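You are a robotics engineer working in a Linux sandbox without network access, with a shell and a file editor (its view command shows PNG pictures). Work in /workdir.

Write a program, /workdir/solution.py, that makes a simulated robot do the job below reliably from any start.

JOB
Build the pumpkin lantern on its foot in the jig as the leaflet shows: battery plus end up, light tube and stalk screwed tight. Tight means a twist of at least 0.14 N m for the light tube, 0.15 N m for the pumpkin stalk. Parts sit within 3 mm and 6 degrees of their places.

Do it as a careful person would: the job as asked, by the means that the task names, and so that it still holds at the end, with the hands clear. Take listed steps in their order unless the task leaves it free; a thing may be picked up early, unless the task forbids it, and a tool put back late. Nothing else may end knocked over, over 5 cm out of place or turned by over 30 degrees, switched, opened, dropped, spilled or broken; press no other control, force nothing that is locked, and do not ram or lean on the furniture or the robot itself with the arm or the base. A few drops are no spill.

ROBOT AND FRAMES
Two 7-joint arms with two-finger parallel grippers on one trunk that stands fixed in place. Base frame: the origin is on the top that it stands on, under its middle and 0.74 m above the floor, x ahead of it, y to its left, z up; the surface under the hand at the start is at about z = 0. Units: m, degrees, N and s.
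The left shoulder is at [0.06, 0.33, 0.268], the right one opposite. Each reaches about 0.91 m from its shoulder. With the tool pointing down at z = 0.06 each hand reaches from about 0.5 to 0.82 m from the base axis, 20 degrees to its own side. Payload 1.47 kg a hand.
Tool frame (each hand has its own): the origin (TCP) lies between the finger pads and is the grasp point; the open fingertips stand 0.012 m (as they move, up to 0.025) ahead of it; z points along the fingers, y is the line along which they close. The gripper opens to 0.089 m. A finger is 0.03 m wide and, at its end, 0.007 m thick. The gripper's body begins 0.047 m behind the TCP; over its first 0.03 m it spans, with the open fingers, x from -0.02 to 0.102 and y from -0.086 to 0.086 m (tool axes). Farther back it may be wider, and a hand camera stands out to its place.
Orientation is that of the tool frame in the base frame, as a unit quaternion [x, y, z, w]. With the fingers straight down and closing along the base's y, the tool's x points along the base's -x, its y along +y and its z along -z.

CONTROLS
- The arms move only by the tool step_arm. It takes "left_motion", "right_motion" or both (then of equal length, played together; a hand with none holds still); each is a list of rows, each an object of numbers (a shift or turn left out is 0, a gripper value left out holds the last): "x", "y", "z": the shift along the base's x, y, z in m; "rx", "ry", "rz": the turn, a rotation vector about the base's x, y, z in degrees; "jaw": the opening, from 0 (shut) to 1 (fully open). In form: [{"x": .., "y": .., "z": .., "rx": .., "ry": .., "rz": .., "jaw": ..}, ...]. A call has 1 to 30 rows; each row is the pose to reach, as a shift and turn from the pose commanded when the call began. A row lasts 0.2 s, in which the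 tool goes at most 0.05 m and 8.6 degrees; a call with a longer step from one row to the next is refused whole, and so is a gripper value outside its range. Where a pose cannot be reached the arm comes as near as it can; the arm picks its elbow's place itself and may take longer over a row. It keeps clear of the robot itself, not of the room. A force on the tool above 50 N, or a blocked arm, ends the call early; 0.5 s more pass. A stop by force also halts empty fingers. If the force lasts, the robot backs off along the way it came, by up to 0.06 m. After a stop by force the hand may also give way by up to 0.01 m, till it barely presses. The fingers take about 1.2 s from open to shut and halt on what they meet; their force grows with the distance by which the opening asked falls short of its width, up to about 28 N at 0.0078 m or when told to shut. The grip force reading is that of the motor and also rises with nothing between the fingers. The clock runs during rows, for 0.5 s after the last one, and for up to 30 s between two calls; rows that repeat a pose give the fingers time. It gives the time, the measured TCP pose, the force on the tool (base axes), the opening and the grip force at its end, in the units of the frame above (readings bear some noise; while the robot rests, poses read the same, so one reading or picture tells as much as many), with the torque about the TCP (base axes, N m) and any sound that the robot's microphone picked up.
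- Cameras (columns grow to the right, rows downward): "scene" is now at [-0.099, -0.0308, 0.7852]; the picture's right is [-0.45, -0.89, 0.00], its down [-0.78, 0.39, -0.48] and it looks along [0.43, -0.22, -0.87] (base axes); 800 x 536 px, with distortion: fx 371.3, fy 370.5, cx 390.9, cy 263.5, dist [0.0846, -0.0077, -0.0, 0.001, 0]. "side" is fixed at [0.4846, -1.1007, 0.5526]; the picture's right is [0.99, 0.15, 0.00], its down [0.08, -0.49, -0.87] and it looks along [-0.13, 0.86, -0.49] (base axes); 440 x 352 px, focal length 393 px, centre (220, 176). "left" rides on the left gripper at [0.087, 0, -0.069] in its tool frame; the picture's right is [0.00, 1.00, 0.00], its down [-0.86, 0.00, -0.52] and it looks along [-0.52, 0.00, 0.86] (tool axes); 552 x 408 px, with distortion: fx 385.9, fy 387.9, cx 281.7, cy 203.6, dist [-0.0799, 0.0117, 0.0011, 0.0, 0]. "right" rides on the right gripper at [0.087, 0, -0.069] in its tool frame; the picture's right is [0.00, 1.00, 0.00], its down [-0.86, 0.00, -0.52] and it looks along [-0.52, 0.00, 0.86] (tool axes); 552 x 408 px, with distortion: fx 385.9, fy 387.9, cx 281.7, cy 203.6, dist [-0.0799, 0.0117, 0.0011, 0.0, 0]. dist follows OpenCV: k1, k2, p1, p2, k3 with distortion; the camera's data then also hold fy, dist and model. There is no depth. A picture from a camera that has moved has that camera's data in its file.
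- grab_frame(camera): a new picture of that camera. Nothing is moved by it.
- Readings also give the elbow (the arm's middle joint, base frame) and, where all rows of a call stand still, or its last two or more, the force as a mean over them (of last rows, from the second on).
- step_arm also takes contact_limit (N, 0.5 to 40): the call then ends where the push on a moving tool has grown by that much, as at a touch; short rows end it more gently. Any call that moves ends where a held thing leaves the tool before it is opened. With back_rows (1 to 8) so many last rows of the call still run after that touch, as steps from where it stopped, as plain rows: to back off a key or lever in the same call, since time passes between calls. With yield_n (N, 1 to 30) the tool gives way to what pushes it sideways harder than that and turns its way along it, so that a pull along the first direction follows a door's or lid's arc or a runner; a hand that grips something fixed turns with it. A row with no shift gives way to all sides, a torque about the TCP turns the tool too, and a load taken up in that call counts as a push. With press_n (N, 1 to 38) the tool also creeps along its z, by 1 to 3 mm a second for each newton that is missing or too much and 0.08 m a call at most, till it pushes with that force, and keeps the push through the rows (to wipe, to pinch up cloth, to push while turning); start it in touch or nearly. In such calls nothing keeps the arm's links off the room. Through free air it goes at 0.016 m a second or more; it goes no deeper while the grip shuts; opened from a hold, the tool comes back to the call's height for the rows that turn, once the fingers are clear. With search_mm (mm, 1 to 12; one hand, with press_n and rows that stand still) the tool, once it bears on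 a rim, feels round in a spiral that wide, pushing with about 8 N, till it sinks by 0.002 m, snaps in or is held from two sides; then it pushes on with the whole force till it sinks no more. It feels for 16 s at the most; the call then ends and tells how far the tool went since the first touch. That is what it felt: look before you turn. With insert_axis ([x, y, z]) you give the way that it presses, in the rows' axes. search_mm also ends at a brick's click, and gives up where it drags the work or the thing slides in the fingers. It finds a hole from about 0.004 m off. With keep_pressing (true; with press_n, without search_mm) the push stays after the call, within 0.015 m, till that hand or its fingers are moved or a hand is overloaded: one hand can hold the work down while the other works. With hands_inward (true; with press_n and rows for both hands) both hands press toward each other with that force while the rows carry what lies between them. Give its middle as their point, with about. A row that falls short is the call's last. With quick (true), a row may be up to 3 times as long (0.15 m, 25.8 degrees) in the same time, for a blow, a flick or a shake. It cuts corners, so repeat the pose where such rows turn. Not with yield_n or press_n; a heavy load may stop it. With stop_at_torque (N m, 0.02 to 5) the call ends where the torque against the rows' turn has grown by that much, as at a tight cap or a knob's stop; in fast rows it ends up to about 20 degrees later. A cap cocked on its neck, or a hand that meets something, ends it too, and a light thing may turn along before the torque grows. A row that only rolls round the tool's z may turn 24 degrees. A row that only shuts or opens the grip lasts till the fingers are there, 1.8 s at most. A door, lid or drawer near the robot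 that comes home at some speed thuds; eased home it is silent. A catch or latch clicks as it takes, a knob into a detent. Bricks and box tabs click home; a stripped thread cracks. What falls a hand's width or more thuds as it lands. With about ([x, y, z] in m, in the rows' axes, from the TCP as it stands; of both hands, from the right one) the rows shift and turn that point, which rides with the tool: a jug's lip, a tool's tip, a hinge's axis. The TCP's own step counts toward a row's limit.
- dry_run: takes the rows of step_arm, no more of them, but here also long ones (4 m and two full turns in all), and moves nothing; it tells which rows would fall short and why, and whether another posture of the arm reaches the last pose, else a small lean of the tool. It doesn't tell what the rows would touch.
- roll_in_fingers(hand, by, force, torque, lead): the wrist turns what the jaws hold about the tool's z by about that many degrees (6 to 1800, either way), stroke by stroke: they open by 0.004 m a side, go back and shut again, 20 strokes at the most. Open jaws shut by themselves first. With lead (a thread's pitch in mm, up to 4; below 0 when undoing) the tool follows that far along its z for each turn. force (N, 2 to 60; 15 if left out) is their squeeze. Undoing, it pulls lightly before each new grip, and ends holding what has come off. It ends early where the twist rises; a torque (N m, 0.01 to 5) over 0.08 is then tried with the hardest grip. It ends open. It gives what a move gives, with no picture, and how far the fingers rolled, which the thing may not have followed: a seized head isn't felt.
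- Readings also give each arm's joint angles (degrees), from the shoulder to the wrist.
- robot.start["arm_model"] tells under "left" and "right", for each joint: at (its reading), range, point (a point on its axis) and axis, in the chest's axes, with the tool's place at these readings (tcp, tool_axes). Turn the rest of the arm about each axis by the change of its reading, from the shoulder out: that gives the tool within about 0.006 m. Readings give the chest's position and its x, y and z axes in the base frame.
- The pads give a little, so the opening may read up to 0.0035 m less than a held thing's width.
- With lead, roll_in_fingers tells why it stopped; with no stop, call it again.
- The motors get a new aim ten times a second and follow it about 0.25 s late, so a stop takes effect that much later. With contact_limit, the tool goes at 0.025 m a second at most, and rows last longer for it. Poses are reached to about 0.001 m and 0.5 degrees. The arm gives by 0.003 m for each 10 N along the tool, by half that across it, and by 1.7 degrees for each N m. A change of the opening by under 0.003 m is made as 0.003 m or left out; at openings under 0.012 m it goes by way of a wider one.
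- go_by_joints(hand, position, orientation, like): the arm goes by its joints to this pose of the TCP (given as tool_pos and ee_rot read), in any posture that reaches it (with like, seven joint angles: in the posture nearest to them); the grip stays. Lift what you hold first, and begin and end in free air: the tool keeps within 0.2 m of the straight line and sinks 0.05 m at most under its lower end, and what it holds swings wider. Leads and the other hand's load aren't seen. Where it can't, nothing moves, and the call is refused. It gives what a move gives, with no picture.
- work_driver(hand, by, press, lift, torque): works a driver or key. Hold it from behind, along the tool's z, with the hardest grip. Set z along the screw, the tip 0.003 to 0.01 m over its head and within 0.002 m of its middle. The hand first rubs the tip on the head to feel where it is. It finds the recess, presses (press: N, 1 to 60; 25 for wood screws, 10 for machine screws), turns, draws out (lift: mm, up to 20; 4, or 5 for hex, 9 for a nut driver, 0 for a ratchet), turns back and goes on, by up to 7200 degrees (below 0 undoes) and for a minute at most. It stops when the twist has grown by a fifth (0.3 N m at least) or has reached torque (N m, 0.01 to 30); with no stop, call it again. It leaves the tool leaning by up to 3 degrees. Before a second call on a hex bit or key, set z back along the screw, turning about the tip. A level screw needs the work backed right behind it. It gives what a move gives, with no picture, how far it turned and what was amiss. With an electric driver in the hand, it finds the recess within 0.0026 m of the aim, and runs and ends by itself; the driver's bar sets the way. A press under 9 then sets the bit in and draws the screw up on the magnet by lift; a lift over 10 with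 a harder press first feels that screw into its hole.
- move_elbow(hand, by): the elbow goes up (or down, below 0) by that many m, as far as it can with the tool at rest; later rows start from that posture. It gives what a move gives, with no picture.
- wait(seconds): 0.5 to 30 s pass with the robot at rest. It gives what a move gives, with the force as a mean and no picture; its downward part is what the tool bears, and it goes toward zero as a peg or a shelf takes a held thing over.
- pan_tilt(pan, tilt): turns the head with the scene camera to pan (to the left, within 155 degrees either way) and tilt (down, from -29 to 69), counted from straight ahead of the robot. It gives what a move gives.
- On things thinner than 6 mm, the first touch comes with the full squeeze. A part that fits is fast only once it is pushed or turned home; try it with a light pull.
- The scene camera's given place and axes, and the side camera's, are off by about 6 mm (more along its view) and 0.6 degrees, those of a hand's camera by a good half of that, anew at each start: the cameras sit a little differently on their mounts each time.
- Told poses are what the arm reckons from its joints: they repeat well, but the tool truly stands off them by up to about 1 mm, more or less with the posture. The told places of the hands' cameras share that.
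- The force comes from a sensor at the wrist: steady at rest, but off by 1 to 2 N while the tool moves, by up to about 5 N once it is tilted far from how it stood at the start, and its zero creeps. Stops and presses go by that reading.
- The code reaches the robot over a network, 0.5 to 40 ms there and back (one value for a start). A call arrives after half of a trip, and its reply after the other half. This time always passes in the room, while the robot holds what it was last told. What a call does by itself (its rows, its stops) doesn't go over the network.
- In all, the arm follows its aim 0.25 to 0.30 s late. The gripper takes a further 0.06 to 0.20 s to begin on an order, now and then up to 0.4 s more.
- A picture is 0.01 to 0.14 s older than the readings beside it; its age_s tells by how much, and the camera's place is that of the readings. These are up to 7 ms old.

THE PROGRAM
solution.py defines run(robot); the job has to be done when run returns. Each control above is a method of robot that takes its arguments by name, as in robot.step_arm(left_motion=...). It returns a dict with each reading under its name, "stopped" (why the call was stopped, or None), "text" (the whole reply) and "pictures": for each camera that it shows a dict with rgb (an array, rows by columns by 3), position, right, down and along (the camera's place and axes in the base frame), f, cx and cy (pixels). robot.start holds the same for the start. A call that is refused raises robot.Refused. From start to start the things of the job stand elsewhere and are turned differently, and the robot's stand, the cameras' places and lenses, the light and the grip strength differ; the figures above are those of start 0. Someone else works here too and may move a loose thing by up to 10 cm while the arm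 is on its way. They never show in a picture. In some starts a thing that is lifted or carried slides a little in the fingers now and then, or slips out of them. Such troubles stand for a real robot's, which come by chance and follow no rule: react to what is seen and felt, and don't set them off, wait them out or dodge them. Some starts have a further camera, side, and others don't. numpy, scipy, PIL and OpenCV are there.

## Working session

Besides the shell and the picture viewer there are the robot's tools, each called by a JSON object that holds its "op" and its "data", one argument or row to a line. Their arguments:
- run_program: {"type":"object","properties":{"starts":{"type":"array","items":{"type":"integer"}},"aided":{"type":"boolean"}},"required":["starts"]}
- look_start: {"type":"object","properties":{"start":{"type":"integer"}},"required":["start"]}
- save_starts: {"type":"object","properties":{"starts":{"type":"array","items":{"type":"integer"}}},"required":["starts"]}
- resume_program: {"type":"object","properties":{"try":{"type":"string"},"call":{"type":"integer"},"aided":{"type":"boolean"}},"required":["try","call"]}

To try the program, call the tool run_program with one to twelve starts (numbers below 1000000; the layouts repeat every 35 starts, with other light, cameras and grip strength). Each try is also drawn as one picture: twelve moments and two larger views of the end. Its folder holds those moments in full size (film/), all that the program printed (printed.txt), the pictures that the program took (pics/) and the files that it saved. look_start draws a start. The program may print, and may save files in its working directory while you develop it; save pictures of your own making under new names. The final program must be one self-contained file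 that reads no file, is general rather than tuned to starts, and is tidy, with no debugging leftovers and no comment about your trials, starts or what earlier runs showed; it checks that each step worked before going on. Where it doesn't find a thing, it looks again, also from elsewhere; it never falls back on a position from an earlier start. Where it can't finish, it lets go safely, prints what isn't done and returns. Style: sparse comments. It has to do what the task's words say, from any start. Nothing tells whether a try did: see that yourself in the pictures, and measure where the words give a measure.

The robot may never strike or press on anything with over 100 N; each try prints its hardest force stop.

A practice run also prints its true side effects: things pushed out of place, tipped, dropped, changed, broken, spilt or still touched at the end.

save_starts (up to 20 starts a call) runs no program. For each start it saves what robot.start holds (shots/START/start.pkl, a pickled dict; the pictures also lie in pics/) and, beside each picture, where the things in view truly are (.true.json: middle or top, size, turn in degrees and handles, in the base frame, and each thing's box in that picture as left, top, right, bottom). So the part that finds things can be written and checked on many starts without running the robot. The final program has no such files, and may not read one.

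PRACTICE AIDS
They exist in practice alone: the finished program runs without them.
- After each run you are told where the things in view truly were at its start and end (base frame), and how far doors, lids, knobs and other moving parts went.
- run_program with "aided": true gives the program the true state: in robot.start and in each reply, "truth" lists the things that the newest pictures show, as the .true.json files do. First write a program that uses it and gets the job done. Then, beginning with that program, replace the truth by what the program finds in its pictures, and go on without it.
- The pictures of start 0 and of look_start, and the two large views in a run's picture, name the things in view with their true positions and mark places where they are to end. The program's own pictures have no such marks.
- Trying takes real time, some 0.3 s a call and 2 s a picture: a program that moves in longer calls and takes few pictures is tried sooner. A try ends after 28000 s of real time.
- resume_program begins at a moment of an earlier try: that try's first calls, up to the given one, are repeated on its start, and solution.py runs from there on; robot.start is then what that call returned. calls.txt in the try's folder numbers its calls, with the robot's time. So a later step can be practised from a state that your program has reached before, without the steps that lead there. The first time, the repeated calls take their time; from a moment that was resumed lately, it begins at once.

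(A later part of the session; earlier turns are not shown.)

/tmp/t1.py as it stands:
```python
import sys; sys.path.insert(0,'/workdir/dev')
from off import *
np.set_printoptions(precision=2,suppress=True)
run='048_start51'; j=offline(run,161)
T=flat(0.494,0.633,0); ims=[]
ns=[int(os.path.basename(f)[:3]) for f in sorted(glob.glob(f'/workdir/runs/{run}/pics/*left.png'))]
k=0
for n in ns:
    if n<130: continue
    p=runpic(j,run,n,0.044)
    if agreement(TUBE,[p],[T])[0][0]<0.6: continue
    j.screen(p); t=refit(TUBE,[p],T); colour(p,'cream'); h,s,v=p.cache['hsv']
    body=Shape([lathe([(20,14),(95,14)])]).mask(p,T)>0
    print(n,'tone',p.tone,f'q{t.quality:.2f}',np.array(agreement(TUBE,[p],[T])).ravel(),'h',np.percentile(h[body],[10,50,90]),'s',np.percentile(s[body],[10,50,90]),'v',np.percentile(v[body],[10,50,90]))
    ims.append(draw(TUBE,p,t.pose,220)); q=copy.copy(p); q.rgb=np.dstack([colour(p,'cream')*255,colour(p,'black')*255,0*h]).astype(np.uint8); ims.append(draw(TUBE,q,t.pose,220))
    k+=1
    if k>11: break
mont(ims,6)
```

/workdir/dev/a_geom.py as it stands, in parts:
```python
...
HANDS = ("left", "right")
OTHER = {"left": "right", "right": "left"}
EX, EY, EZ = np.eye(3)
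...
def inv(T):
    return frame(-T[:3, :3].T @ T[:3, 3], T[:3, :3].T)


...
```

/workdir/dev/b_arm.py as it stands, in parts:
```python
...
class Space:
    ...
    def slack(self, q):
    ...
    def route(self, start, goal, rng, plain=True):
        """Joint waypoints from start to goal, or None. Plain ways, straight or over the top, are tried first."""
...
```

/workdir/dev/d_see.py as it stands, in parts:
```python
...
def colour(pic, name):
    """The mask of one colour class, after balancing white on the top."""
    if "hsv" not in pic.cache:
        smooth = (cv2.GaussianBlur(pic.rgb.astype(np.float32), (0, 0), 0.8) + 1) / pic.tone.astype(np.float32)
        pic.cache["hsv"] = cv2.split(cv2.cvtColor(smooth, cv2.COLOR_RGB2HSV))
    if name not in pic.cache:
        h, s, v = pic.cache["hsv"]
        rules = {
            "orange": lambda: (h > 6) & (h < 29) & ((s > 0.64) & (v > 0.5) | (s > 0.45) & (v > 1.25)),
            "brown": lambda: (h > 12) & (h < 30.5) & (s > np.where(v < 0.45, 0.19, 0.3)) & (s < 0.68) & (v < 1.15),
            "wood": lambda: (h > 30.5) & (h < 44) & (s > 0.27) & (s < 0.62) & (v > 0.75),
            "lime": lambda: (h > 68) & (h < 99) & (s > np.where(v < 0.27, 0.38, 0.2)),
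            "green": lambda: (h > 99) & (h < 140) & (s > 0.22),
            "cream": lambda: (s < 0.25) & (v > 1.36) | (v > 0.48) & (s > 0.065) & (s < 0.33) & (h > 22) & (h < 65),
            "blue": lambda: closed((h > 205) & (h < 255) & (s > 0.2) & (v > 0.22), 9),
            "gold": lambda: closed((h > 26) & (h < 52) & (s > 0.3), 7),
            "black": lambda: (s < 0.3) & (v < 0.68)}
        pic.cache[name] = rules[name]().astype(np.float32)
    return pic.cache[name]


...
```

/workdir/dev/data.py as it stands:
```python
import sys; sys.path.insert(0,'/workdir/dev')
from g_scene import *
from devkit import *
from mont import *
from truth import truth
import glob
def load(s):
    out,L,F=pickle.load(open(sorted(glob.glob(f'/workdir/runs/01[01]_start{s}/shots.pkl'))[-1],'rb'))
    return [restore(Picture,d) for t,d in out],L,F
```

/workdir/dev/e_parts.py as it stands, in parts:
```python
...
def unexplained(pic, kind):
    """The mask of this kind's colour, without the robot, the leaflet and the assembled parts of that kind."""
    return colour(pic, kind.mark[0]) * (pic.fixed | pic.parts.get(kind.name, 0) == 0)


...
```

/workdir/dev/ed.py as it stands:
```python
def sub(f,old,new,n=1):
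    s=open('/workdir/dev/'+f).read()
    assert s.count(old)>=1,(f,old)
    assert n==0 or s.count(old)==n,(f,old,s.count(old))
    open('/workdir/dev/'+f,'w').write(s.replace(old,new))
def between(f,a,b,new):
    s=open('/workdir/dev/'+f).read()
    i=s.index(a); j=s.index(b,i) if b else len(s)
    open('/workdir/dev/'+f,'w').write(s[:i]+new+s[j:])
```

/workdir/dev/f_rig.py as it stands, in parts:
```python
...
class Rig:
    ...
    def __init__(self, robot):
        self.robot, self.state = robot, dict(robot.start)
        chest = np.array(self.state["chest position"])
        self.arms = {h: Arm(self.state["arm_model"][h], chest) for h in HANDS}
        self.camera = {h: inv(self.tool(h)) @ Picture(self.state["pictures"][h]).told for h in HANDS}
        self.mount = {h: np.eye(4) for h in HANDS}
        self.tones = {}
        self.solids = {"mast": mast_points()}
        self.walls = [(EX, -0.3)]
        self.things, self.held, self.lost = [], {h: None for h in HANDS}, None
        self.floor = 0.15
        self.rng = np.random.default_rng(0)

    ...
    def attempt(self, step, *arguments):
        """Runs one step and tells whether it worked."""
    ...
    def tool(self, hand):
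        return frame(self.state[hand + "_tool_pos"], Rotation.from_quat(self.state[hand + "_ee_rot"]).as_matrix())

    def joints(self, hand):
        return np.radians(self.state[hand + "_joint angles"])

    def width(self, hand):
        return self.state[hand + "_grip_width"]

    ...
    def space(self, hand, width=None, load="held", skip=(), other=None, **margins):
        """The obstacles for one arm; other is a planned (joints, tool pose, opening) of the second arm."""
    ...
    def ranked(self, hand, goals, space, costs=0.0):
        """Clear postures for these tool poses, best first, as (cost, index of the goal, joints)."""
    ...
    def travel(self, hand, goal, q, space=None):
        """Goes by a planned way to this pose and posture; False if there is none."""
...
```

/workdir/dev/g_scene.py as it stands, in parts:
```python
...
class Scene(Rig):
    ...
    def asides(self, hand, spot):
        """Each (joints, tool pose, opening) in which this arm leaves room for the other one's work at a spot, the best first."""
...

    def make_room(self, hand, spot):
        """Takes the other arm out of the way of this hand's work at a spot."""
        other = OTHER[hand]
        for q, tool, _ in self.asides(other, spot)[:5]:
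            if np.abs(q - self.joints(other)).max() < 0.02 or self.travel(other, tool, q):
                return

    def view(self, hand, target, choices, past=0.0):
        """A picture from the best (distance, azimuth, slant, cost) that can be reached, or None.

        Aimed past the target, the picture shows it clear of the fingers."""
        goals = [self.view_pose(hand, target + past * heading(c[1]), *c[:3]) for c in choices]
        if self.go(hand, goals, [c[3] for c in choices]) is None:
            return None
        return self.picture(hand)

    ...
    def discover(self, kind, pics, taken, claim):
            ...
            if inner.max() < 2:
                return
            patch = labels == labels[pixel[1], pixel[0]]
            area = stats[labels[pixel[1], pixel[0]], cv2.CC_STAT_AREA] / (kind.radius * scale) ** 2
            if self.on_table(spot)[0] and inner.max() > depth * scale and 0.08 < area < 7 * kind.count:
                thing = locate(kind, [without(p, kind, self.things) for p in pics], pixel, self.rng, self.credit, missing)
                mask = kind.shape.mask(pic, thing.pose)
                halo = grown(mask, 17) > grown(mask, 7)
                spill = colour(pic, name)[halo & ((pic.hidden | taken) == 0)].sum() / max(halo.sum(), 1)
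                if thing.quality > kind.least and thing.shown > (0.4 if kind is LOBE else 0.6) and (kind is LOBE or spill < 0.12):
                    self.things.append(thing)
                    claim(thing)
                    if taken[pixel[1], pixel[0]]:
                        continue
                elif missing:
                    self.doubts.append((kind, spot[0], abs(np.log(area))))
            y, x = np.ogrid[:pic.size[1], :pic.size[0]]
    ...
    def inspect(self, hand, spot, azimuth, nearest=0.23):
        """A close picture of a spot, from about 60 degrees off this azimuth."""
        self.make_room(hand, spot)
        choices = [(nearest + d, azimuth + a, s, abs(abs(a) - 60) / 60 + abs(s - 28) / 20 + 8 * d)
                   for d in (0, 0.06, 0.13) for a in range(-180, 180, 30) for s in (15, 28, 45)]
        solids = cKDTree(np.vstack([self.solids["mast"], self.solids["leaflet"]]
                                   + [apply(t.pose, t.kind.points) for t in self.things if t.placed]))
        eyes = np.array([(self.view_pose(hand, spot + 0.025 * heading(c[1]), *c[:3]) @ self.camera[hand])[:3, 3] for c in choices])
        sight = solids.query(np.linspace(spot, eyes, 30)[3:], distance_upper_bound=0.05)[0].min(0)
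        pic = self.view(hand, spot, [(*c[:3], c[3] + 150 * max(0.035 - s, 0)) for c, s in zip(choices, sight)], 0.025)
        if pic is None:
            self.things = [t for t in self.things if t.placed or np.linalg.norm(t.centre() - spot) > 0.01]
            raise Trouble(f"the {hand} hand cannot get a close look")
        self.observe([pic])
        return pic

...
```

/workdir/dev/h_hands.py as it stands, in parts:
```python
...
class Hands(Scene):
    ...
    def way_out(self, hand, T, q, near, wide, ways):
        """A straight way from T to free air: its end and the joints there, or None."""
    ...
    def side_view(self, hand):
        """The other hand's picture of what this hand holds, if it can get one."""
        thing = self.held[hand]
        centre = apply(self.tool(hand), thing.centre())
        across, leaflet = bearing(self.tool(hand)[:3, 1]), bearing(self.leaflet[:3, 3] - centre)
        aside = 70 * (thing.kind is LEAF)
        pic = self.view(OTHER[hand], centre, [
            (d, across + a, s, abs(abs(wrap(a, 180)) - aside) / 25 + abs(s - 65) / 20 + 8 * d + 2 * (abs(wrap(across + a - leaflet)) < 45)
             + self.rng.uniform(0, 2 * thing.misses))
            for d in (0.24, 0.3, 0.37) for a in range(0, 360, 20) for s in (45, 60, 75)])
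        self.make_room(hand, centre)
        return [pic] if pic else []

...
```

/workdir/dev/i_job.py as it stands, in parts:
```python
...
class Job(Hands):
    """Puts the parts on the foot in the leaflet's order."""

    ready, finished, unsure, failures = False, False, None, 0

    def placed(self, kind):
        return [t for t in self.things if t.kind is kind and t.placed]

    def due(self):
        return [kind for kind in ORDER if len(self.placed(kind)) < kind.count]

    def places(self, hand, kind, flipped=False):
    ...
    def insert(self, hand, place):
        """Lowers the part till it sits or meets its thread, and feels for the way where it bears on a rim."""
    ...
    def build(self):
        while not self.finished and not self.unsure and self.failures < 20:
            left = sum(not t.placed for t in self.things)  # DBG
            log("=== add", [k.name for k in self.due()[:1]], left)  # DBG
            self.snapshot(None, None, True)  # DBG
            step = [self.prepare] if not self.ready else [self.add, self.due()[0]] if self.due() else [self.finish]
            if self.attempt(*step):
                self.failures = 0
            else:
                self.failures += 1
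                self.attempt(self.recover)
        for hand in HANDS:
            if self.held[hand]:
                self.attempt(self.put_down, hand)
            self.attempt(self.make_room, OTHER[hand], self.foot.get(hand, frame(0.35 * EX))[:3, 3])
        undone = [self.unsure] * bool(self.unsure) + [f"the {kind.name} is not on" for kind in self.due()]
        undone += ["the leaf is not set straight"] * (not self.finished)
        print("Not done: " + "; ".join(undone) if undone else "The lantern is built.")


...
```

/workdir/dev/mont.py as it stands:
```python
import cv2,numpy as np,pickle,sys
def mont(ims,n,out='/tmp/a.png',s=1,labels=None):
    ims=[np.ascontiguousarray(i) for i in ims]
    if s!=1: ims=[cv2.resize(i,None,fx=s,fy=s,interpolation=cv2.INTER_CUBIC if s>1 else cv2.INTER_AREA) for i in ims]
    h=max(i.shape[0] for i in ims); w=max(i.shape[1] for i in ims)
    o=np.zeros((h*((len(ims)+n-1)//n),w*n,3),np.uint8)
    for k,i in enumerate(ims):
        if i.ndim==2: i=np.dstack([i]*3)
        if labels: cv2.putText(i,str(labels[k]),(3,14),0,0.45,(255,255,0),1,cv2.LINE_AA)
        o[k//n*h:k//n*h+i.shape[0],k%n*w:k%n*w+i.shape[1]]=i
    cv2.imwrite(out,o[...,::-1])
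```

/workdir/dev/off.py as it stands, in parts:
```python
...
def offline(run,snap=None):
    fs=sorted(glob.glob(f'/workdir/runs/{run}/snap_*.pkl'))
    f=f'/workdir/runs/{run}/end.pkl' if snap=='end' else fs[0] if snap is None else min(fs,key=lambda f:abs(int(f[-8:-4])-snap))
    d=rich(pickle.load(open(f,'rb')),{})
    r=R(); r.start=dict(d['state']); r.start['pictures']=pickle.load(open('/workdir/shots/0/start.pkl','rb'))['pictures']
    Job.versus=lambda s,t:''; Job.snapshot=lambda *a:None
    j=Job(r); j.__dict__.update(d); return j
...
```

```bash
cd /workdir/dev; cat t_det.py; cat t_scene.py; cat ed.py; cat build.py; cat dbg_tail.py; ls /workdir/runs | tail -30; df -h /workdir | tail -1
```

```text
from data import *
NAME={'battery':BATTERY,'pumpkin lobe':LOBE,'light tube':TUBE,'pumpkin crown':CROWN,'pumpkin leaf':LEAF,'pumpkin stalk':STALK}
def mid(t):
    V=t.kind.shape.vertices; return apply(t.pose,(V.min(0)+V.max(0))/2)
class R: pass
for s in map(int,sys.argv[1:]):
    P,L,F=load(s); r=R(); r.start=pickle.load(open(f'/workdir/shots/{s}/start.pkl','rb'))
    sc=Scene(r); sc.set_leaflet((L[0,3],L[1,3],bearing(L[:3,0]))); sc.foot=F
    t0=time.time()
    for p in P: p.fixed=None; p.parts={}
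    for p in P: sc.observe([p])
    print(s,'time',round(time.time()-t0,1),len(P),'wood',len(sc.solids['wood']))
    rest=list(sc.things); o=''
    for t in truth(s):
        if t['name'] not in NAME: continue
        c=[u for u in rest if u.kind is NAME[t['name']] and np.linalg.norm(mid(u)-t['centre'])<0.03]
        if not c: o+=f" MISS {t['name']}{t['centre']};"; continue
        u=min(c,key=lambda u:np.linalg.norm(mid(u)-t['centre'])); rest.remove(u)
        o+=f" {u.kind.name[:4]} {np.linalg.norm(mid(u)-t['centre'])*1000:.0f}mm q{u.quality:.2f} t{angle(u.pose[:3,2],EZ):.0f}/{t['tilt']}"+(f" x{angle(u.pose[:3,0],-EZ):.0f}" if u.kind is LOBE else '')+';'
    print(o); print('  extra',[(u.kind.name,mid(u),round(u.quality,2)) for u in rest])
import sys,pickle,json,os,time; sys.path.insert(0,'/workdir/dev')
from f_rig import *
np.set_printoptions(precision=3,suppress=True,linewidth=170)
class R: pass
for s in sorted(map(int,os.listdir('/workdir/shots'))):
    r=R(); r.start=pickle.load(open(f'/workdir/shots/{s}/start.pkl','rb')); rig=Rig(r)
    tr={t['name']:t for c in ('scene','side') for t in json.load(open(f'/workdir/shots/{s}/pics/000_{c}.true.json'))['things']}
    pic=rig.develop(r.start['pictures']['scene'],'scene'); t=time.time()
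    b,c=find_leaflet(pic); L=tr['lantern leaflet']; t=time.time()-t
    F,sc=find_foot(pic,(0.35,0),0.45); f=tr['lantern foot']
    e=(b[:2]-L['centre'][:2]-(F[:2,3]-f['centre'][:2])*(sc>0.2))*1000
    print(s,np.r_[e,b[2]-L['yaw']].round().astype(int),round(c,2),end=' | ')
def sub(f,old,new,n=1):
    s=open('/workdir/dev/'+f).read()
    assert s.count(old)>=1,(f,old)
    assert n==0 or s.count(old)==n,(f,old,s.count(old))
    open('/workdir/dev/'+f,'w').write(s.replace(old,new))
def between(f,a,b,new):
    s=open('/workdir/dev/'+f).read()
    i=s.index(a); j=s.index(b,i) if b else len(s)
    open('/workdir/dev/'+f,'w').write(s[:i]+new+s[j:])
"""build.py [final]: concatenates the parts into ../solution.py"""
import sys,re
final='final' in sys.argv
out=''
for i,f in enumerate('a_geom b_arm c_fit d_see e_parts f_rig g_scene h_hands i_job'.split()):
    s=open(f'/workdir/dev/{f}.py').read()
    out+=s if i==0 else s.split('#<<<\n',1)[1]
if final:
    out=''.join(l for l in out.splitlines(True) if 'DBG' not in l)
    out=re.sub(r'\n\n\n+(    (def|@))',r'\n\n\1',out)
else:
    out+='\n\n'+open('/workdir/dev/dbg_tail.py').read()
    for a in sys.argv[1:]: out+='\n'+open(a).read()
compile(out,'solution.py','exec')
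open('/workdir/solution.py','w').write(out)
print(len(out.splitlines()),'lines')
import pickle, traceback, time, copy
OBJ = {('k', k.name): k for k in KINDS}; OBJ.update({('g', k.name, i): g for k in KINDS for i, g in enumerate(GRASPS[k])}); IDS = {id(v): k for k, v in OBJ.items()}
def plain(o):
    if id(o) in IDS: return ('OBJ', IDS[id(o)])
    if isinstance(o, (Thing, Picture)): return (type(o).__name__, id(o), {k: plain(v) for k, v in o.__dict__.items() if k != 'cache'})
    if isinstance(o, dict): return {k: plain(v) for k, v in o.items()}
    if isinstance(o, list): return [plain(v) for v in o]
    if isinstance(o, tuple): return ('tuple', [plain(v) for v in o])
    return o
def snapshot(job, step, why, quiet=False):
    if not quiet: log('TROUBLE', step.__name__, why, '|', ' < '.join(f'{f.name}:{f.lineno}' for f in traceback.extract_tb(why.__traceback__)[:0:-1]) if why else '')
    d = {k: v for k, v in job.__dict__.items() if k not in ('robot', 'cells', 'arms', 'state', 'drops', 'follow')}
    d['state'] = {k: v for k, v in job.state.items() if k != 'pictures'}
    d['LOG'] = [] if quiet else list(LOG)[-6:]
    pickle.dump(plain(d), open(f'step_{NOW[0]:04.0f}.pkl' if quiet else f'snap_{NOW[0]:04.0f}.pkl' if why else 'end.pkl', 'wb'))
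Job.snapshot = snapshot
def run(robot):
    t0 = time.time(); job = Job(robot); job.build()
    log('cpu', time.process_time(), 'wall', t0 % 1e4, time.time() - t0, 'MB', resource.getrusage(0).ru_maxrss // 1024); snapshot(job, run, None)

def versus(job, seen):
    V = seen.kind.shape.vertices; c = apply(seen.pose, (V.min(0) + V.max(0)) / 2)
    ts = [t for t in getattr(job, 'truth', None) or [] if seen.kind.name in t['name']]
    if not ts: return ''
    t = min(ts, key=lambda t: np.linalg.norm(c - t['centre']))
    return f"| err {(c - t['centre']) * 1000} tilt {angle(seen.pose[:3, 2], EZ):.0f}/{t['tilt']}"
Job.versus = versus

PRESS = ['']
def trace(job, name, arguments, reply):
    press = ''.join(l for l in reply['text'].split('\n') if 'hardest press' in l)
    if name != 'wait':
        print(f"{NOW[0]:.1f}", name, arguments.get('hand', ''), *[np.degrees(job.joints(h)).round().astype(int).tolist() for h in HANDS], np.round(arguments.get('like', [])).astype(int).tolist(), file=open('moves.txt', 'a'))
    if press != PRESS[0]: PRESS[0] = press; log('PRESS', name, press)
Job.trace = trace
def rich(o, seen):
    if isinstance(o, tuple):
        if o[0] == 'OBJ': return OBJ.get(o[1])
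        if o[0] == 'tuple': return tuple(rich(v, seen) for v in o[1])
        if o[1] not in seen:
            c = {'Thing': Thing, 'Picture': Picture}[o[0]]; x = seen[o[1]] = c.__new__(c); x.__dict__.update(rich(o[2], seen))
            if c is Picture: x.cache = {}
        return seen[o[1]]
    if isinstance(o, dict): return {k: rich(v, seen) for k, v in o.items()}
    if isinstance(o, list): return [rich(v, seen) for v in o]
    return o
def resumed(robot, snap):
    d = rich(pickle.load(open('/workdir/runs/' + snap, 'rb')), {}); d.pop('LOG'); st = d.pop('state'); st.update(robot.start)
    st['pictures'] = {h: robot.grab_frame(camera=h)['pictures'][h] for h in HANDS}
    class W:
        start = st
        def __getattr__(s, k): return getattr(robot, k)
    job = Job(W()); job.__dict__.update(d); return job
def finish(job):
    job.ready = True; job.build(); snapshot(job, run, None)
040_start29
041_start29
042_start29
043_start29
044_start13
044_start15
044_start18
044_start19
044_start21
044_start22
044_start23
044_start33
045_start29
046_start35
046_start36
046_start37
046_start40
046_start41
046_start42
046_start43
046_start45
047_start45
048_start46
048_start47
048_start49
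048_start51
048_start55
048_start59
048_start69
048_start80
/dev/vda        252G   20G   62G  25% /
```

```bash
cd /workdir/dev; cat > /tmp/e.py <<'EOF'
import sys; sys.path.insert(0,'/workdir/dev')
from ed import *
sub('d_see.py','''            "cream": lambda: (s < 0.25) & (v > 1.36) | (v > 0.48) & (s > 0.065) & (s < 0.33) & (h > 22) & (h < 65),
''','''            "cream": lambda: np.maximum((s < 0.25) & (v > 1.36) | (v > 0.48) & (s > 0.065) & (s < 0.33) & (h > 22) & (h < 65),
                                        0.7 * (s < 0.12) * (v > 1.1)),
''')
sub('d_see.py','"""The mask of one colour class, after balancing white on the top."""','"""The mask of one colour class, after balancing white on the top; under 1 where it is in doubt."""')
sub('e_parts.py','return colour(pic, kind.mark[0]) * (pic.fixed','return np.floor(colour(pic, kind.mark[0])) * (pic.fixed')
sub('g_scene.py','spill = colour(pic, name)[halo & ((pic.hidden | taken) == 0)].sum()','spill = (colour(pic, name)[halo & ((pic.hidden | taken) == 0)] == 1).sum()')
sub('i_job.py','ready, finished, unsure, failures = False, False, None, 0','ready, finished, unsure = False, False, None')
sub('f_rig.py','        self.floor = 0.15\n','        self.floor, self.failures = 0.15, 0\n')
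sub('g_scene.py','''abs(abs(a) - 60) / 60 + abs(s - 28) / 20 + 8 * d)
                   for d''','''abs(abs(a) - 60) / 60 + abs(s - 28) / 20 + 8 * d + self.rng.uniform(0, self.failures / 2))
                   for d''')
EOF
python3 /tmp/e.py; python3 /tmp/t1.py; ls /workdir/shots | tr '\n' ' '; cat data.py
```

```text
134 tone [155.55 146.5  137.82] q0.69 [1.   0.6  0.13] h [ 44.    48.69 176.74] s [0.02 0.05 0.08] v [1.12 1.22 1.31]
159 tone [150.77 142.   133.59] q0.67 [0.93 0.61 0.14] h [ 43.11  73.25 227.19] s [0.02 0.05 0.1 ] v [0.34 1.14 1.48]
193 tone [162.45 153.   143.93] q0.89 [0.97 0.76 0.14] h [37.47 45.1  67.63] s [0.03 0.06 0.16] v [0.82 1.08 1.23]
196 tone [158.21 149.   140.17] q0.71 [1.   0.58 0.13] h [ 44.44  51.79 204.25] s [0.01 0.04 0.07] v [1.06 1.2  1.28]
222 tone [139.09 131.   123.24] q0.93 [1.  0.9 0.1] h [39.65 46.94 53.05] s [0.05 0.08 0.14] v [1.06 1.48 1.62]
225 tone [163.52 154.   144.87] q0.71 [1.   0.56 0.13] h [ 44.54 104.31 207.13] s [0.01 0.04 0.06] v [1.06 1.22 1.31]
242 tone [144.4  136.   127.94] q0.93 [1.  0.9 0.1] h [39.8  46.85 53.74] s [0.05 0.08 0.14] v [1.07 1.47 1.63]
245 tone [148.65 140.   131.7 ] q0.75 [1.   0.58 0.13] h [ 44.23 133.75 207.71] s [0.01 0.04 0.06] v [1.07 1.23 1.34]
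259 tone [155.02 146.   137.35] q0.90 [1.   0.88 0.1 ] h [40.72 47.07 53.68] s [0.05 0.07 0.14] v [1.07 1.48 1.61]
262 tone [142.28 134.   126.06] q0.68 [1.   0.62 0.13] h [ 44.22  72.36 205.82] s [0.01 0.04 0.06] v [1.08 1.22 1.3 ]
277 tone [153.96 145.   136.41] q0.92 [1.   0.89 0.1 ] h [39.47 47.08 54.23] s [0.05 0.07 0.14] v [1.05 1.47 1.61]
281 tone [150.77 142.   133.59] q0.68 [1.   0.61 0.13] h [ 41.59  63.46 207.69] s [0.01 0.04 0.06] v [1.06 1.19 1.31]
0 1 10 107 11 12 13 14 143 15 16 17 179 18 19 2 20 21 215 22 23 24 25 251 26 27 28 287 29 3 30 31 32 323 33 34 35 359 395 4 431 467 5 503 539 575 6 611 647 683 7 71 719 8 9 import sys; sys.path.insert(0,'/workdir/dev')
from g_scene import *
from devkit import *
from mont import *
from truth import truth
import glob
def load(s):
    out,L,F=pickle.load(open(sorted(glob.glob(f'/workdir/runs/01[01]_start{s}/shots.pkl'))[-1],'rb'))
    return [restore(Picture,d) for t,d in out],L,F
```

```bash
cd /workdir/dev; cut -c1-220 ../runs/048_start69/log.txt | grep -v "forces\|tighten\|] grip" | awk -F'[][]' '$2>700 && $2<860' | head -50; ls ../runs/048_start69; cat b_arm.py | sed -n 95,276p
```

```text
[719] held lobe left ['r', 'l'] q0.90 s0.89 [-0.01  0.08  2.73] [-0.11 -0.05  0.33] | err [-0.44  0.73 -1.92] tilt 64/116
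[732] held lobe right ['r'] q0.80 s0.76 [1.48 0.06 0.05] [ 0.09 -0.52 -0.16] | err [ 0.38 -0.49 -0.98] tilt 1/180
[740] down right [-0.34  0.94 -0.6 ] F [-0.6  0.7  0.7] M [ 0.02 -0.16 -0.03] 0.0121 True []
[746] yaws [(' leaf', 23.0), (' tube', 134.0), (' foot', -46.0)] -47.0
[746] review [('lobe', 0.75), ('lobe', 0.91), ('lobe', 0.72), ('lobe', 0.93), ('battery', 1.0), ('lobe', 0.73), ('lobe', 0.74)]
[746] === add ['crown'] 3
[758] pick crown left q0.87 d0.3 a0.0 tilt0 w0.026 True [ 0.03 -0.18  0.01] [15. 15.] | err [ 0.39 -0.61  0.23] tilt 0/0
[764] TROUBLE add the crown cannot be brought to its place | hover:2160 < bring:2165 < add:2414
[764] === add ['crown'] 2
[764] TROUBLE add the crown cannot be brought to its place | hover:2160 < bring:2165 < add:2414
[764] === add ['crown'] 2
[764] TROUBLE add the crown cannot be brought to its place | hover:2160 < bring:2165 < add:2414
[764] === add ['crown'] 2
[773] held crown left ['l'] q0.88 s0.76 [-0.02  0.06  0.22] [-0.23 -0.25 -0.27] | err [ 0.13  0.48 -0.1 ] tilt 1/0
[785] held crown left ['l', 'r'] q0.88 s0.70 [0.05 0.07 0.25] [-0.3  -0.22 -0.22] | err [ 0.14  0.48 -0.03] tilt 1/0
[807] pick crown left q0.91 d0.1 a0.0 tilt0 w0.026 True [0.33 0.02 0.01] [11.72 15.  ] | err [0.81 0.88 0.26] tilt 0/0
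[816] held crown left ['l'] q0.88 s0.75 [-0.35 -0.66  0.76] [-0.24 -0.22  0.32] | err [ 1.04  0.14 -0.9 ] tilt 0/0
[822] down left [ 1.03  0.31 -0.9 ] F [0.1 0.3 1.2] M [0.03 0.07 0.  ] 0.0236 True []
[830] yaws [(' leaf', 23.0), (' tube', 134.0), (' foot', -46.0)] -46.9
[830] review [('lobe', 0.97), ('lobe', 1.0), ('lobe', 0.98), ('lobe', 1.0), ('lobe', 0.88), ('battery', 1.0), ('lobe', 0.89), ('crown', 0.99)]
[830] === add ['leaf'] 2
[843] pick leaf right q0.88 d0.4 a0.2 tilt0 w0.022 True [ 0.71 -0.15  0.  ] [ 3.7 15. ] | err [-0.28  0.19  0.  ] tilt 0/0
[853] held leaf right ['r'] q0.88 s0.88 [ 0.09 -0.6   1.02] [0.16 0.36 0.09] | err [ 1.    0.51 -0.98] tilt 0/0
[858] down right [-0.3   0.82 -1.38] F [-0.3 -0.3  1.3] M [-0.08 -0.09 -0.02] 0.0217 True []
calls.txt
end.pkl
film
film.png
log.txt
moves.txt
pics
printed.txt
snap_0402.pkl
snap_0483.pkl
snap_0764.pkl
solution.py
step_0000.pkl
step_0094.pkl
step_0133.pkl
step_0325.pkl
step_0381.pkl
step_0404.pkl
step_0486.pkl
step_0507.pkl
step_0572.pkl
step_0626.pkl
step_0684.pkl
step_0746.pkl
step_0764.pkl
step_0830.pkl
step_0866.pkl
step_1069.pkl
            spin = Rotation.from_matrix(goals[:, :3, :3] @ T[:, :3, :3].transpose(0, 2, 1)).as_rotvec()
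            error = np.hstack([goals[:, :3, 3] - T[:, :3, 3], 0.3 * spin])
            size = np.linalg.norm(error, axis=1)
            if k == rounds:
                return q, size < 5e-4
            drift = np.zeros_like(q)
            if swivel is not None and k < rounds - 4:
                drift = 0.5 * (np.maximum(self.low + 0.3 - q, 0) - np.maximum(q - self.high + 0.3, 0))
                drift[:, 2] += 0.5 * np.clip(swivel - q[:, 2], -0.6, 0.6)
            error *= np.minimum(1, 0.2 / np.maximum(size, 1e-9))[:, None]
            damped = J @ J.transpose(0, 2, 1) + np.eye(6) * (1e-5 + 0.01 * np.minimum(size, 0.2))[:, None, None]
            step = J.transpose(0, 2, 1) @ np.linalg.solve(damped, error[..., None] - J @ drift[..., None])
            q += step[..., 0] + drift
            if swivel is not None:
                q[:, 4::2] = wrap(q[:, 4::2], 2 * np.pi)
            free = q[:, 6].copy()
            q = np.clip(q, self.low, self.high)
            if swivel is not None and k < rounds - 4:
                q[:, 6] = free

    def postures(self, goals):
        """Several postures for each goal: the joints, and the index of the goal that each reaches."""
        goals = np.asarray(goals)
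        seeds = np.radians([[0, 0], [0, 100], [0, -100], [45, 0], [-45, 0], [90, 0], [-90, 0]])
        index = np.repeat(np.arange(len(goals)), len(seeds))
        swivel, roll = np.tile(seeds, (len(goals), 1)).T
        goals = goals[index]
        wrist = goals[:, :3, 3] - 0.25 * goals[:, :3, 2] - self.shoulder
        q = np.tile(np.radians([0.0, 5, 0, 100, 0, 70, 0]), (len(goals), 1))
        q[:, 0] = np.arctan2(wrist[:, 1], wrist[:, 0]) * self.spin[0, 2] - 0.8 * swivel
        q[:, 2], q[:, 4] = swivel, roll
        left = self.tool(q)[:, :3, :3].transpose(0, 2, 1) @ goals[:, :3, :3]
        q[:, 6] = np.arctan2(left[:, 1, 0] - left[:, 0, 1], left[:, 0, 0] + left[:, 1, 1]) * self.spin[6, 2]
        q, good = self.solve(goals, q, swivel, 22)
        return q[good], index[good]

    def strain(self, q):
        """Low for upright postures far from joint limits and singularities."""
        ease = np.linalg.svd(self.jacobian(self.links(q))[1], compute_uv=False)[:, -1]
        limit = np.maximum(0.35 - np.minimum(q - self.low, self.high - q), 0) / 0.35
        return (0.35 * q[:, 2] ** 2 + 0.1 * q[:, 4] ** 2 + 1.5 * (limit ** 2).sum(1)
                + 4 * (np.maximum(0.09 - ease, 0) / 0.09) ** 2 + np.maximum(-q[:, 1] - 0.9, 0))


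def box_points(lo, hi, step):
    """Points on the faces of a box."""
    ticks = [np.linspace(a, b, int(np.ceil((b - a) / step)) + 1) for a, b in zip(lo, hi)]
    grid = np.stack(np.meshgrid(*ticks), -1).reshape(-1, 3)
    return grid[np.any(np.isclose(grid, lo) | np.isclose(grid, hi), axis=1)]


def box_corners(boxes):
    pick = np.array([[i, j, k] for i in (0, 1) for j in (0, 1) for k in (0, 1)])
    return boxes[:, pick, np.arange(3)]


def box_distance(points, boxes):
    out = np.full(len(points), np.inf)
    for lo, hi in boxes:
        d = np.maximum(lo - points, points - hi)
        out = np.minimum(out, np.sqrt((np.maximum(d, 0) ** 2).sum(1)) + np.minimum(d.max(1), 0))
    return out


def hand_points(width, step=0.012):
    return np.vstack([box_points(lo, hi, step) for lo, hi in hand_boxes(width)])


def mast_points():
    rings = [[r * np.cos(a), r * np.sin(a), z] for a in np.linspace(0, 2 * np.pi, 30)
             for r, z in ((0.054, 0.005), (0.054, 0.02), (0.054, 0.035), (0.04, 0.055), (0.035, 0.075))]
    pole = box_points([-0.02, -0.02, 0.11], [0.02, 0.02, 0.72], 0.02)
    pole[:, 0] -= (pole[:, 2] - 0.11) * 0.246
    return np.vstack([rings, box_points([-0.112, -0.028, 0.088], [0.077, 0.028, 0.115], 0.01), pole,
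                      box_points([-0.21, -0.07, 0.72], [-0.04, 0.07, 0.9], 0.03)])


class Space:
    """What one arm has to keep clear of. Slack is the room left beyond the margins, in m."""

    def __init__(self, arm, points, balls, walls, width, load=None, margin=0.02, floor=0.08):
        self.arm, self.points, self.balls, self.walls = arm, points, balls, walls
        self.tree = cKDTree(points)
        self.boxes, self.load, self.margin, self.floor = hand_boxes(width), load, margin, floor
        self.corners = box_corners(self.boxes).reshape(-1, 3)
        if load is not None:
            self.corners = np.vstack([self.corners, load])

    def near_hand(self, tools, points, radii):
        """Distance from the gripper to the nearest of these spheres, up to about 0.03 m."""
        if len(tools) > 100:
            return np.concatenate([self.near_hand(half, points, radii) for half in np.array_split(tools, 2)])
        middle = tools[:, :3, 3] - 0.075 * tools[:, :3, 2]
        square = (points ** 2).sum(1) - 2 * middle @ points.T + (middle ** 2).sum(1)[:, None]
        i, j = np.nonzero(square < (0.16 + radii) ** 2)
        local = np.einsum("nk,nkj->nj", points[j] - tools[i, :3, 3], tools[i, :3, :3])
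        near = np.all(abs(local - [0.023, 0, -0.082]) < [0.111, 0.117, 0.138] + radii[j, None], axis=1)
        out = np.full(len(tools), 0.03)
        np.minimum.at(out, i[near], box_distance(local[near], self.boxes) - radii[j[near]])
        return out

    def hand_slack(self, tools):
        tools = np.asarray(tools)
        corners = self.corners @ tools[:, :3, :3].transpose(0, 2, 1) + tools[:, None, :3, 3]
        slack = [self.near_hand(tools, self.points, np.zeros(len(self.points))) - self.margin,
                 self.near_hand(tools, self.balls[:, :3], self.balls[:, 3]) - 0.015,
                 corners[..., 2].min(1) - self.floor]
        slack += [(corners @ normal).min(1) - offset for normal, offset in self.walls]
        if self.load is not None:
            load = corners[:, -len(self.load):]
            slack.append(self.tree.query(load, distance_upper_bound=0.05)[0].min(1) - self.margin)
            slack.append((np.linalg.norm(load[:, :, None] - self.balls[:, :3], axis=3) - self.balls[:, 3]).min((1, 2)) - 0.01)
        return np.min(slack, axis=0)

    def slack(self, q):
        arm = self.arm
        links = arm.links(np.atleast_2d(q))
        tools, centres = links[:, 7] @ arm.rest, arm.spheres(links)
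        moving, radii = centres[:, arm.link >= 2], arm.radii[arm.link >= 2]
        slack = [self.hand_slack(tools), (moving[..., 2] - radii).min(1) - 0.04,
                 (self.tree.query(moving, distance_upper_bound=0.12)[0] - radii).min(1) - 0.018,
                 (np.linalg.norm(moving[:, :, None] - self.balls[:, :3], axis=3)
                  - radii[:, None] - self.balls[:, 3]).min((1, 2)) - 0.02]
        slack += [(moving @ normal - radii).min(1) - offset for normal, offset in self.walls]
        low, high = arm.link <= 2, arm.link >= 5
        slack.append((np.linalg.norm(centres[:, high, None] - centres[:, None, low], axis=3)
                      - arm.radii[high, None] - arm.radii[low]).min((1, 2)) - 0.008)
        own = arm.link <= 4
        local = (centres[:, own] - tools[:, None, :3, 3]) @ tools[:, :3, :3]
        reach = box_distance(local.reshape(-1, 3), self.boxes).reshape(len(tools), -1)
        if self.load is not None:
            reach = np.minimum(reach, np.linalg.norm(local[:, :, None] - self.load, axis=3).min(2))
        slack.append((reach - arm.radii[own]).min(1) - 0.012)
        return np.min(slack, axis=0)

    def route(self, start, goal, rng, plain=True):
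        """Joint waypoints from start to goal, or None. Plain ways, straight or over the top, are tried first."""
        ends = self.slack(np.array([start, goal]))
        if ends[1] < -0.012:
            return None

        def free_part(a, b):
            q = np.linspace(a, b, int(np.abs(b - a).max() / 0.035) + 2)
            near = [np.abs(q - end).max(1) < 0.35 for end in (start, goal)]
            allowed = np.minimum(near[0] * min(ends[0], 0), near[1] * min(ends[1], 0)) - 0.003
            bad = np.flatnonzero(self.slack(q) < allowed)
            return (True, b) if not len(bad) else (False, q[max(bad[0] - 2, 0)])

        def shortened(path):
            out, i = [], 0
            while i < len(path) - 1:
                i = next((j for j in range(len(path) - 1, i, -1) if free_part(path[i], path[j])[0]), None)
                if i is None:
                    return None
                out.append(path[i])
            return out

        for lift in (0, 0.06, 0.12, 0.2) if plain else ():
            q = np.linspace(start, goal, 3)
            tools = self.arm.tool(q)
            tools[:, 2, 3] = np.maximum(tools[:, 2, 3], tools[::2, 2, 3].min()) + lift
            path = shortened([start, *self.arm.solve(tools, q)[0], goal])
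            if path:
                return path
        trees = [[[start]], [[goal]]]
        for k in range(300):
            this, that = trees[k % 2], trees[1 - k % 2]
            aim = start + rng.uniform(-0.1, 1.1) * (goal - start) + rng.normal(size=7) * (0.3 + k / 300)
            aim[1] -= 0.25
            aim = np.clip(aim, self.arm.low, self.arm.high)
            way = min(this, key=lambda w: np.linalg.norm(w[-1] - aim))
            node = free_part(way[-1], aim)[1]
            if np.abs(node - way[-1]).max() < 0.05:
                continue
            this.append(way + [node])
            back = min(that, key=lambda w: np.linalg.norm(w[-1] - node))
            joined, last = free_part(back[-1], node)
            that.append(back + [last])
            if joined:
                path = (this[-1] + back[::-1])[::1 - 2 * (k % 2)]
                return shortened(path) or path[1:]
        return None
```

```bash
cd /workdir/dev; cat > /tmp/t2.py <<'EOF'
import sys; sys.path.insert(0,'/workdir/dev')
from off import *
import time
np.set_printoptions(precision=3,suppress=True,linewidth=170)
j=offline('048_start69',764); hand='left'; th=j.held[hand]
print({h:np.degrees(j.joints(h)).round() for h in HANDS},{h:j.tool(h)[:3,3] for h in HANDS}, j.foot[hand][:3,3])
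print('aside',[ (np.degrees(a[0]).round(),a[1][:3,3]) for a in j.asides('right',j.foot[hand][:3,3])[:5]])
sp=j.space(hand); print('slack',sp.slack(j.joints(hand)), j.space('right').slack(j.joints('right')))
for a in j.asides('right',j.foot[hand][:3,3])[:5]:
    t=time.time(); print(j.space('right').route(j.joints('right'),a[0],j.rng) is not None,time.time()-t)
near = j.space(hand, j.width(hand) + 0.006, None, ("foot", "wood"), margin=-0.001, floor=0.01)
places=j.places(hand,th.kind)
r=j.ranked(hand,np.array(places)@inv(th.pose),near); print(len(r))
for _,i,q in r[:8]:
    out=j.way_out(hand, places[i] @ inv(th.pose), q, near, sp, [EZ]); t=time.time()
    print(i,np.degrees(q).round(),bool(out), out and sp.route(j.joints(hand),out[1],j.rng) is not None, time.time()-t)
EOF
python3 /tmp/t2.py; awk '$1>745 && $1<812' ../runs/048_start69/moves.txt | cut -c1-170
```

```text
{'left': array([  88.,   15.,    5.,  117.,   -2.,   48., -132.]), 'right': array([  93.,  -40.,  -41.,  137.,  -21.,   87., -156.])} {'left': array([ 0.031, -0.176,  0.121]), 'right': array([ 0.276, -0.145,  0.253])} [ 0.304 -0.12   0.   ]
aside [(array([ -30.,  -22.,    0.,  128.,    0.,   74., -156.]), array([ 0.377, -0.513,  0.293])), (array([ -40.,  -22.,    0.,  128.,    0.,   74., -156.]), array([ 0.34 , -0.565,  0.293])), (array([ -30.,  -38.,    0.,  135.,    0.,   83., -156.]), array([ 0.308, -0.473,  0.32 ])), (array([ -40.,  -38.,    0.,  135.,    0.,   83., -156.]), array([ 0.279, -0.514,  0.32 ])), (array([ -50.,  -22.,    0.,  128.,    0.,   74., -156.]), array([ 0.295, -0.61 ,  0.293]))]
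slack [0.006] [0.01]
False 0.007826089859008789
False 0.008028507232666016
False 0.007695913314819336
False 0.007457733154296875
False 0.007706880569458008
0
745.4 go_by_joints right [-1, -50, 1, 145, 0, 85, -66] [93, -40, -41, 137, -21, 87, -156] [95, -41, -43, 136, -22, 87, -155]
750.1 go_by_joints left [71, -54, -1, 99, 8, 108, -130] [93, -40, -41, 137, -21, 87, -156] [71, -54, -1, 99, 8, 108, -130]
752.3 go_by_joints left [89, 14, 4, 114, 2, 53, -119] [93, -40, -41, 137, -21, 87, -156] [92, 14, 0, 115, 3, 53, -119]
755.1 step_arm  [89, 14, 4, 115, 2, 53, -119] [93, -40, -41, 137, -21, 87, -156] []
756.3 go_by_joints left [87, 16, 6, 118, -2, 46, -132] [93, -40, -41, 137, -21, 87, -156] [93, 16, 0, 118, 0, 46, -134]
757.2 step_arm  [90, 19, 3, 120, -1, 41, -133] [93, -40, -41, 137, -21, 87, -156] []
759.3 step_arm  [90, 20, 3, 120, -2, 40, -133] [93, -40, -41, 137, -21, 87, -156] []
760.8 step_arm  [90, 23, 3, 120, -3, 37, -132] [93, -40, -41, 137, -21, 87, -156] []
762.2 step_arm  [90, 23, 3, 120, -3, 37, -132] [93, -40, -41, 137, -21, 87, -156] []
764.0 step_arm  [88, 15, 5, 117, -2, 48, -132] [93, -40, -41, 137, -21, 87, -156] []
768.6 go_by_joints left [76, -6, -2, 141, 5, 50, -132] [93, -40, -41, 137, -21, 87, -156] [67, -6, 7, 141, 6, 50, -133]
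770.2 go_by_joints left [44, -19, 13, 157, -36, 38, -140] [93, -40, -41, 137, -21, 87, -156] [43, -19, 14, 157, -36, 38, -140]
771.7 go_by_joints left [40, -2, 9, 139, 0, 44, -111] [93, -40, -41, 137, -21, 87, -156] [49, -2, 0, 139, 0, 44, -111]
779.0 go_by_joints right [40, -2, 9, 139, 0, 44, -111] [18, -20, -1, 123, 29, 81, 81] [17, -20, -1, 123, 29, 81, 81]
780.1 go_by_joints right [40, -2, 9, 139, 0, 44, -111] [18, -16, 0, 138, 33, 63, 71] [18, -16, 0, 138, 33, 63, 72]
783.6 go_by_joints right [40, -2, 9, 139, 0, 44, -111] [-20, -22, 0, 128, 0, 74, 71] [-20, -22, 0, 128, 0, 74, 71]
785.5 step_arm  [40, -3, 9, 139, 1, 43, -112] [-20, -22, 0, 128, 0, 74, 71] []
789.8 step_arm  [40, 9, 9, 142, -3, 29, -109] [-20, -22, 0, 128, 0, 74, 71] []
791.0 step_arm  [40, 9, 9, 142, -3, 29, -109] [-20, -22, 0, 128, 0, 74, 71] []
792.6 step_arm  [39, -1, 10, 140, 0, 41, -112] [-20, -22, 0, 128, 0, 74, 71] []
798.6 go_by_joints left [45, -6, 3, 140, 4, 44, -48] [-20, -22, 0, 128, 0, 74, 71] [48, -6, 0, 140, 3, 43, -48]
803.4 step_arm  [45, -5, 3, 140, 4, 44, -48] [-20, -22, 0, 128, 0, 74, 71] []
804.7 go_by_joints left [44, -1, 4, 140, 0, 41, -25] [-20, -22, 0, 128, 0, 74, 71] [49, -1, 0, 140, 0, 41, -25]
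805.6 step_arm  [44, 3, 5, 142, -1, 35, -24] [-20, -22, 0, 128, 0, 74, 71] []
807.7 step_arm  [44, 5, 5, 142, -1, 34, -24] [-20, -22, 0, 128, 0, 74, 71] []
809.2 step_arm  [44, 9, 5, 142, -1, 29, -24] [-20, -22, 0, 128, 0, 74, 71] []
810.6 step_arm  [44, 9, 5, 142, -1, 29, -24] [-20, -22, 0, 128, 0, 74, 71] []
```

```bash
cd /workdir/dev; cat > /tmp/e.py <<'EOF'
import sys; sys.path.insert(0,'/workdir/dev')
from ed import *
between('g_scene.py','    def make_room(','    def view(','''    def step_aside(self, hand, spot):
        """Takes this arm out of the way of the other one's work at a spot; False if it cannot pass."""
        return any(np.abs(q - self.joints(hand)).max() < 0.02 or self.travel(hand, tool, q)
                   for q, tool, _ in self.asides(hand, spot)[:5])

    def make_room(self, hand, spot):
        """Takes the other arm out of this one's way, which lets it pass first if need be."""
        if not self.step_aside(OTHER[hand], spot):
            self.step_aside(hand, spot)
            self.step_aside(OTHER[hand], spot)

''')
sub('h_hands.py','''        self.make_room(hand, centre)
        return [pic] if pic else []''','''        self.step_aside(OTHER[hand], centre)
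        return [pic] if pic else []''')
sub('i_job.py','self.attempt(self.make_room, OTHER[hand], self.foot.get','self.attempt(self.step_aside, hand, self.foot.get')
EOF
python3 /tmp/e.py; for r in 46 49 55; do echo == $r; cut -c1-200 ../runs/048_start$r/log.txt | grep -v "forces\|tighten" | grep -B4 -A5 TROUBLE; done; grep -i "moved\|someone\|slid\|slip" ../runs/048_start4[69]/printed.txt
```

```text
== 46
[704] review [('battery', 1.0), ('lobe', 1.0), ('lobe', 0.97), ('lobe', 0.83), ('lobe', 0.85), ('lobe', 0.94), ('lobe', 1.0), ('crown', 0.98)]
[704] === add ['leaf'] 2
[714] pick leaf right q0.77 d0.9 a0.1 tilt0 w0.022 True [ 0.52 -0.29  0.  ] [ 5.55 15.  ] | err [ 0.06 -0.59  1.85] tilt 0/0
[719] grip right 0.0 22.7
[720] TROUBLE add the right hand closed to 0 mm, not 22 mm | grip:1760 < pick:1808 < fetch:2103 < add:2411
[722] === add ['leaf'] 1
[726] look_for leaf [ 0.52 -0.29  0.01] 1 [(array([ 0.61, -0.29,  0.  ]), np.float64(0.93))]
[738] pick leaf right q0.72 d1.1 a0.1 tilt0 w0.022 True [ 0.61 -0.28  0.  ] [1.27 1.27] | err [-0.04  0.23  1.81] tilt 0/0
[747] grip right 0.022 28.0
[756] held leaf right ['r'] q0.80 s0.89 [-1.58  1.58  1.7 ] [ 0.02  0.42 -1.97] | err [-1.21  0.73 -0.15] tilt 0/0
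--
[1049] leaf q0.90 s0.51 yaw 0.7 [-0.21  0.97 -1.69] {'crown': -5.0, ' leaf': -91.0, ' tube': 28.0, 'stalk': 131.0, ' foot': -92.0} -92.1
[1053] yaws [(' leaf', -91.0), (' tube', 28.0), (' foot', -92.0)] -92.1
[1053] review [('crown', 0.96), ('battery', 1.0), ('lobe', 0.95), ('lobe', 0.87), ('lobe', 0.97), ('lobe', 0.91), ('lobe', 0.87), ('leaf', 0.9), ('lobe', 1.0)]
[1056] cpu 98.840546342 wall 5316.662704944611 1027.530849456787 MB 256
[1056] TROUBLE run None | 
== 49
[128] === add ['light tube'] 10
[139] pick light tube right q0.84 d0.9 a0.8 tilt1 w0.032 False [ 0.5  -0.22  0.02] [ 9.18 15.  ] | err [-0.59  0.79  0.62] tilt 91/90
[144] grip right 0.0324 23.6
[146] stopped step_arm stopped in row 6 (right hand): the held thing left the tool; the commanded pose is now the measured one
[146] TROUBLE add the light tube slipped out of the right hand | call:1086 < line:1228 < withdraw:1715 < pick:1811 < fetch:2103 < add:2411
[147] === add ['light tube'] 9
[150] look_for light tube [ 0.5  -0.22  0.01] 1 [(array([ 0.51, -0.2 ,  0.02]), np.float64(0.93))]
[162] pick light tube right q0.74 d1.6 a0.0 tilt0 w0.032 False [ 0.51 -0.2   0.02] [10.27 15.  ] | err [-0.04  0.61  1.9 ] tilt 90/90
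[166] grip right 0.0324 24.4
[172] refused right [ -1.  16.  22. 122. -30.  -0.  64.] [ 19.  27.  -2. 115. -89. -64.  41.]
--
[671] review [('battery', 1.0), ('lobe', 0.65), ('lobe', 0.92), ('lobe', 0.68), ('lobe', 0.64), ('lobe', 0.81), ('lobe', 0.83)]
[671] === add ['crown'] 3
[682] pick crown right q0.94 d0.0 a0.0 tilt0 w0.026 True [0.11 0.12 0.01] [9.55 4.44] | err [-86.34  32.08   0.21] tilt 0/0
[688] grip right 0.0 19.3
[690] TROUBLE add the right hand closed to 0 mm, not 26 mm | grip:1760 < pick:1808 < fetch:2103 < add:2411
[692] === add ['crown'] 3
[698] look_for crown [0.11 0.12 0.01] 1 [(array([0.2 , 0.09, 0.01]), np.float64(0.95))]
[707] pick crown left q0.90 d0.1 a0.0 tilt0 w0.026 True [0.2  0.09 0.01] [15. 15.] | err [ 0.85 -0.09  0.21] tilt 0/0
[711] grip left 0.0249 23.9
[719] held crown left ['l'] q0.80 s0.77 [-0.32  0.32  0.15] [-0.08  0.52  0.32] | err [ 1.01  0.49 -0.43] tilt 1/0
--
[1013] leaf q0.95 s0.51 yaw 2.8 [-0.03  0.96 -1.87] {'crown': 171.0, ' leaf': -44.0, ' tube': 161.0, 'stalk': 26.0, ' foot': -47.0} -46.9
[1016] yaws [(' leaf', -44.0), (' tube', 161.0), (' foot', -47.0)] -46.9
[1016] review [('crown', 0.97), ('battery', 1.0), ('lobe', 0.85), ('leaf', 0.86), ('lobe', 0.94), ('lobe', 1.0), ('lobe', 1.0), ('lobe', 0.91), ('lobe', 0.96)]
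[1019] cpu 80.979166125 wall 5320.0265057086945 998.3913266658783 MB 249
[1019] TROUBLE run None | 
== 55
[773] pick stalk right q0.90 d0.1 a0.0 tilt0 w0.023 True [ 0.31 -0.07  0.01] [11.56 15.  ] | err [ 0.75 -1.77  0.  ] tilt 0/0
[777] grip right 0.0236 27.4
[784] held stalk right ['r'] q0.45 s0.86 [-0.47  0.94  2.86] [-0.25 -5.57  7.23] | err [ 0.55 -1.81 -2.76] tilt 5/0
[797] held stalk right ['r', 'l'] q0.39 s0.45 [-0.62  0.29  0.48] [-0.04  0.33  4.5 ] | err [ 0.48 -1.08 -0.48] tilt 0/0
[797] TROUBLE add the stalk is not seen in the right hand | examine:1889 < bring:2166 < add:2414
[797] === add ['stalk'] 0
[804] leaf q0.89 s1.00 yaw 28.8 [ 0.68  0.64 -1.97] {'crown': -170.0, ' leaf': -108.0, ' tube': 68.0, 'stalk': 71.0, ' foot': -134.0} -137.2
[811] held stalk right ['r'] q0.71 s0.86 [-0.    1.28 -0.27] [-0.31 -2.19  4.42] | err [ 1.58  1.01 -0.13] tilt 2/0
[820] held stalk right ['r', 'l'] q0.77 s0.56 [-0.66  1.96 -0.01] [-0.17 -1.63 -1.51] | err [ 2.34  0.63 -0.5 ] tilt 2/0
[825] down right [ 0.99  1.31 11.98] F [ 0.  -0.1  0.7] M [ 0.01 -0.03  0.  ] 0.0232 True []
--
[1045] leaf q0.92 s0.52 yaw 0.7 [ 0.94  0.51 -1.61] {'crown': -173.0, ' leaf': -136.0, ' tube': 65.0, 'stalk': 121.0, ' foot': -137.0} -137.2
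[1048] yaws [(' leaf', -136.0), (' tube', 65.0), (' foot', -137.0)] -137.2
[1048] review [('battery', 1.0), ('lobe', 0.9), ('crown', 0.92), ('leaf', 0.9), ('lobe', 0.95), ('lobe', 1.0), ('lobe', 1.0), ('lobe', 0.83), ('lobe', 0.96)]
[1051] cpu 90.117750155 wall 5274.016104459763 1136.4725053310394 MB 276
[1051] TROUBLE run None | 
../runs/048_start49/printed.txt:add: the light tube slipped out of the right hand
```

```bash
cd /workdir/dev; python3 build.py
```

```text
2526 lines
```

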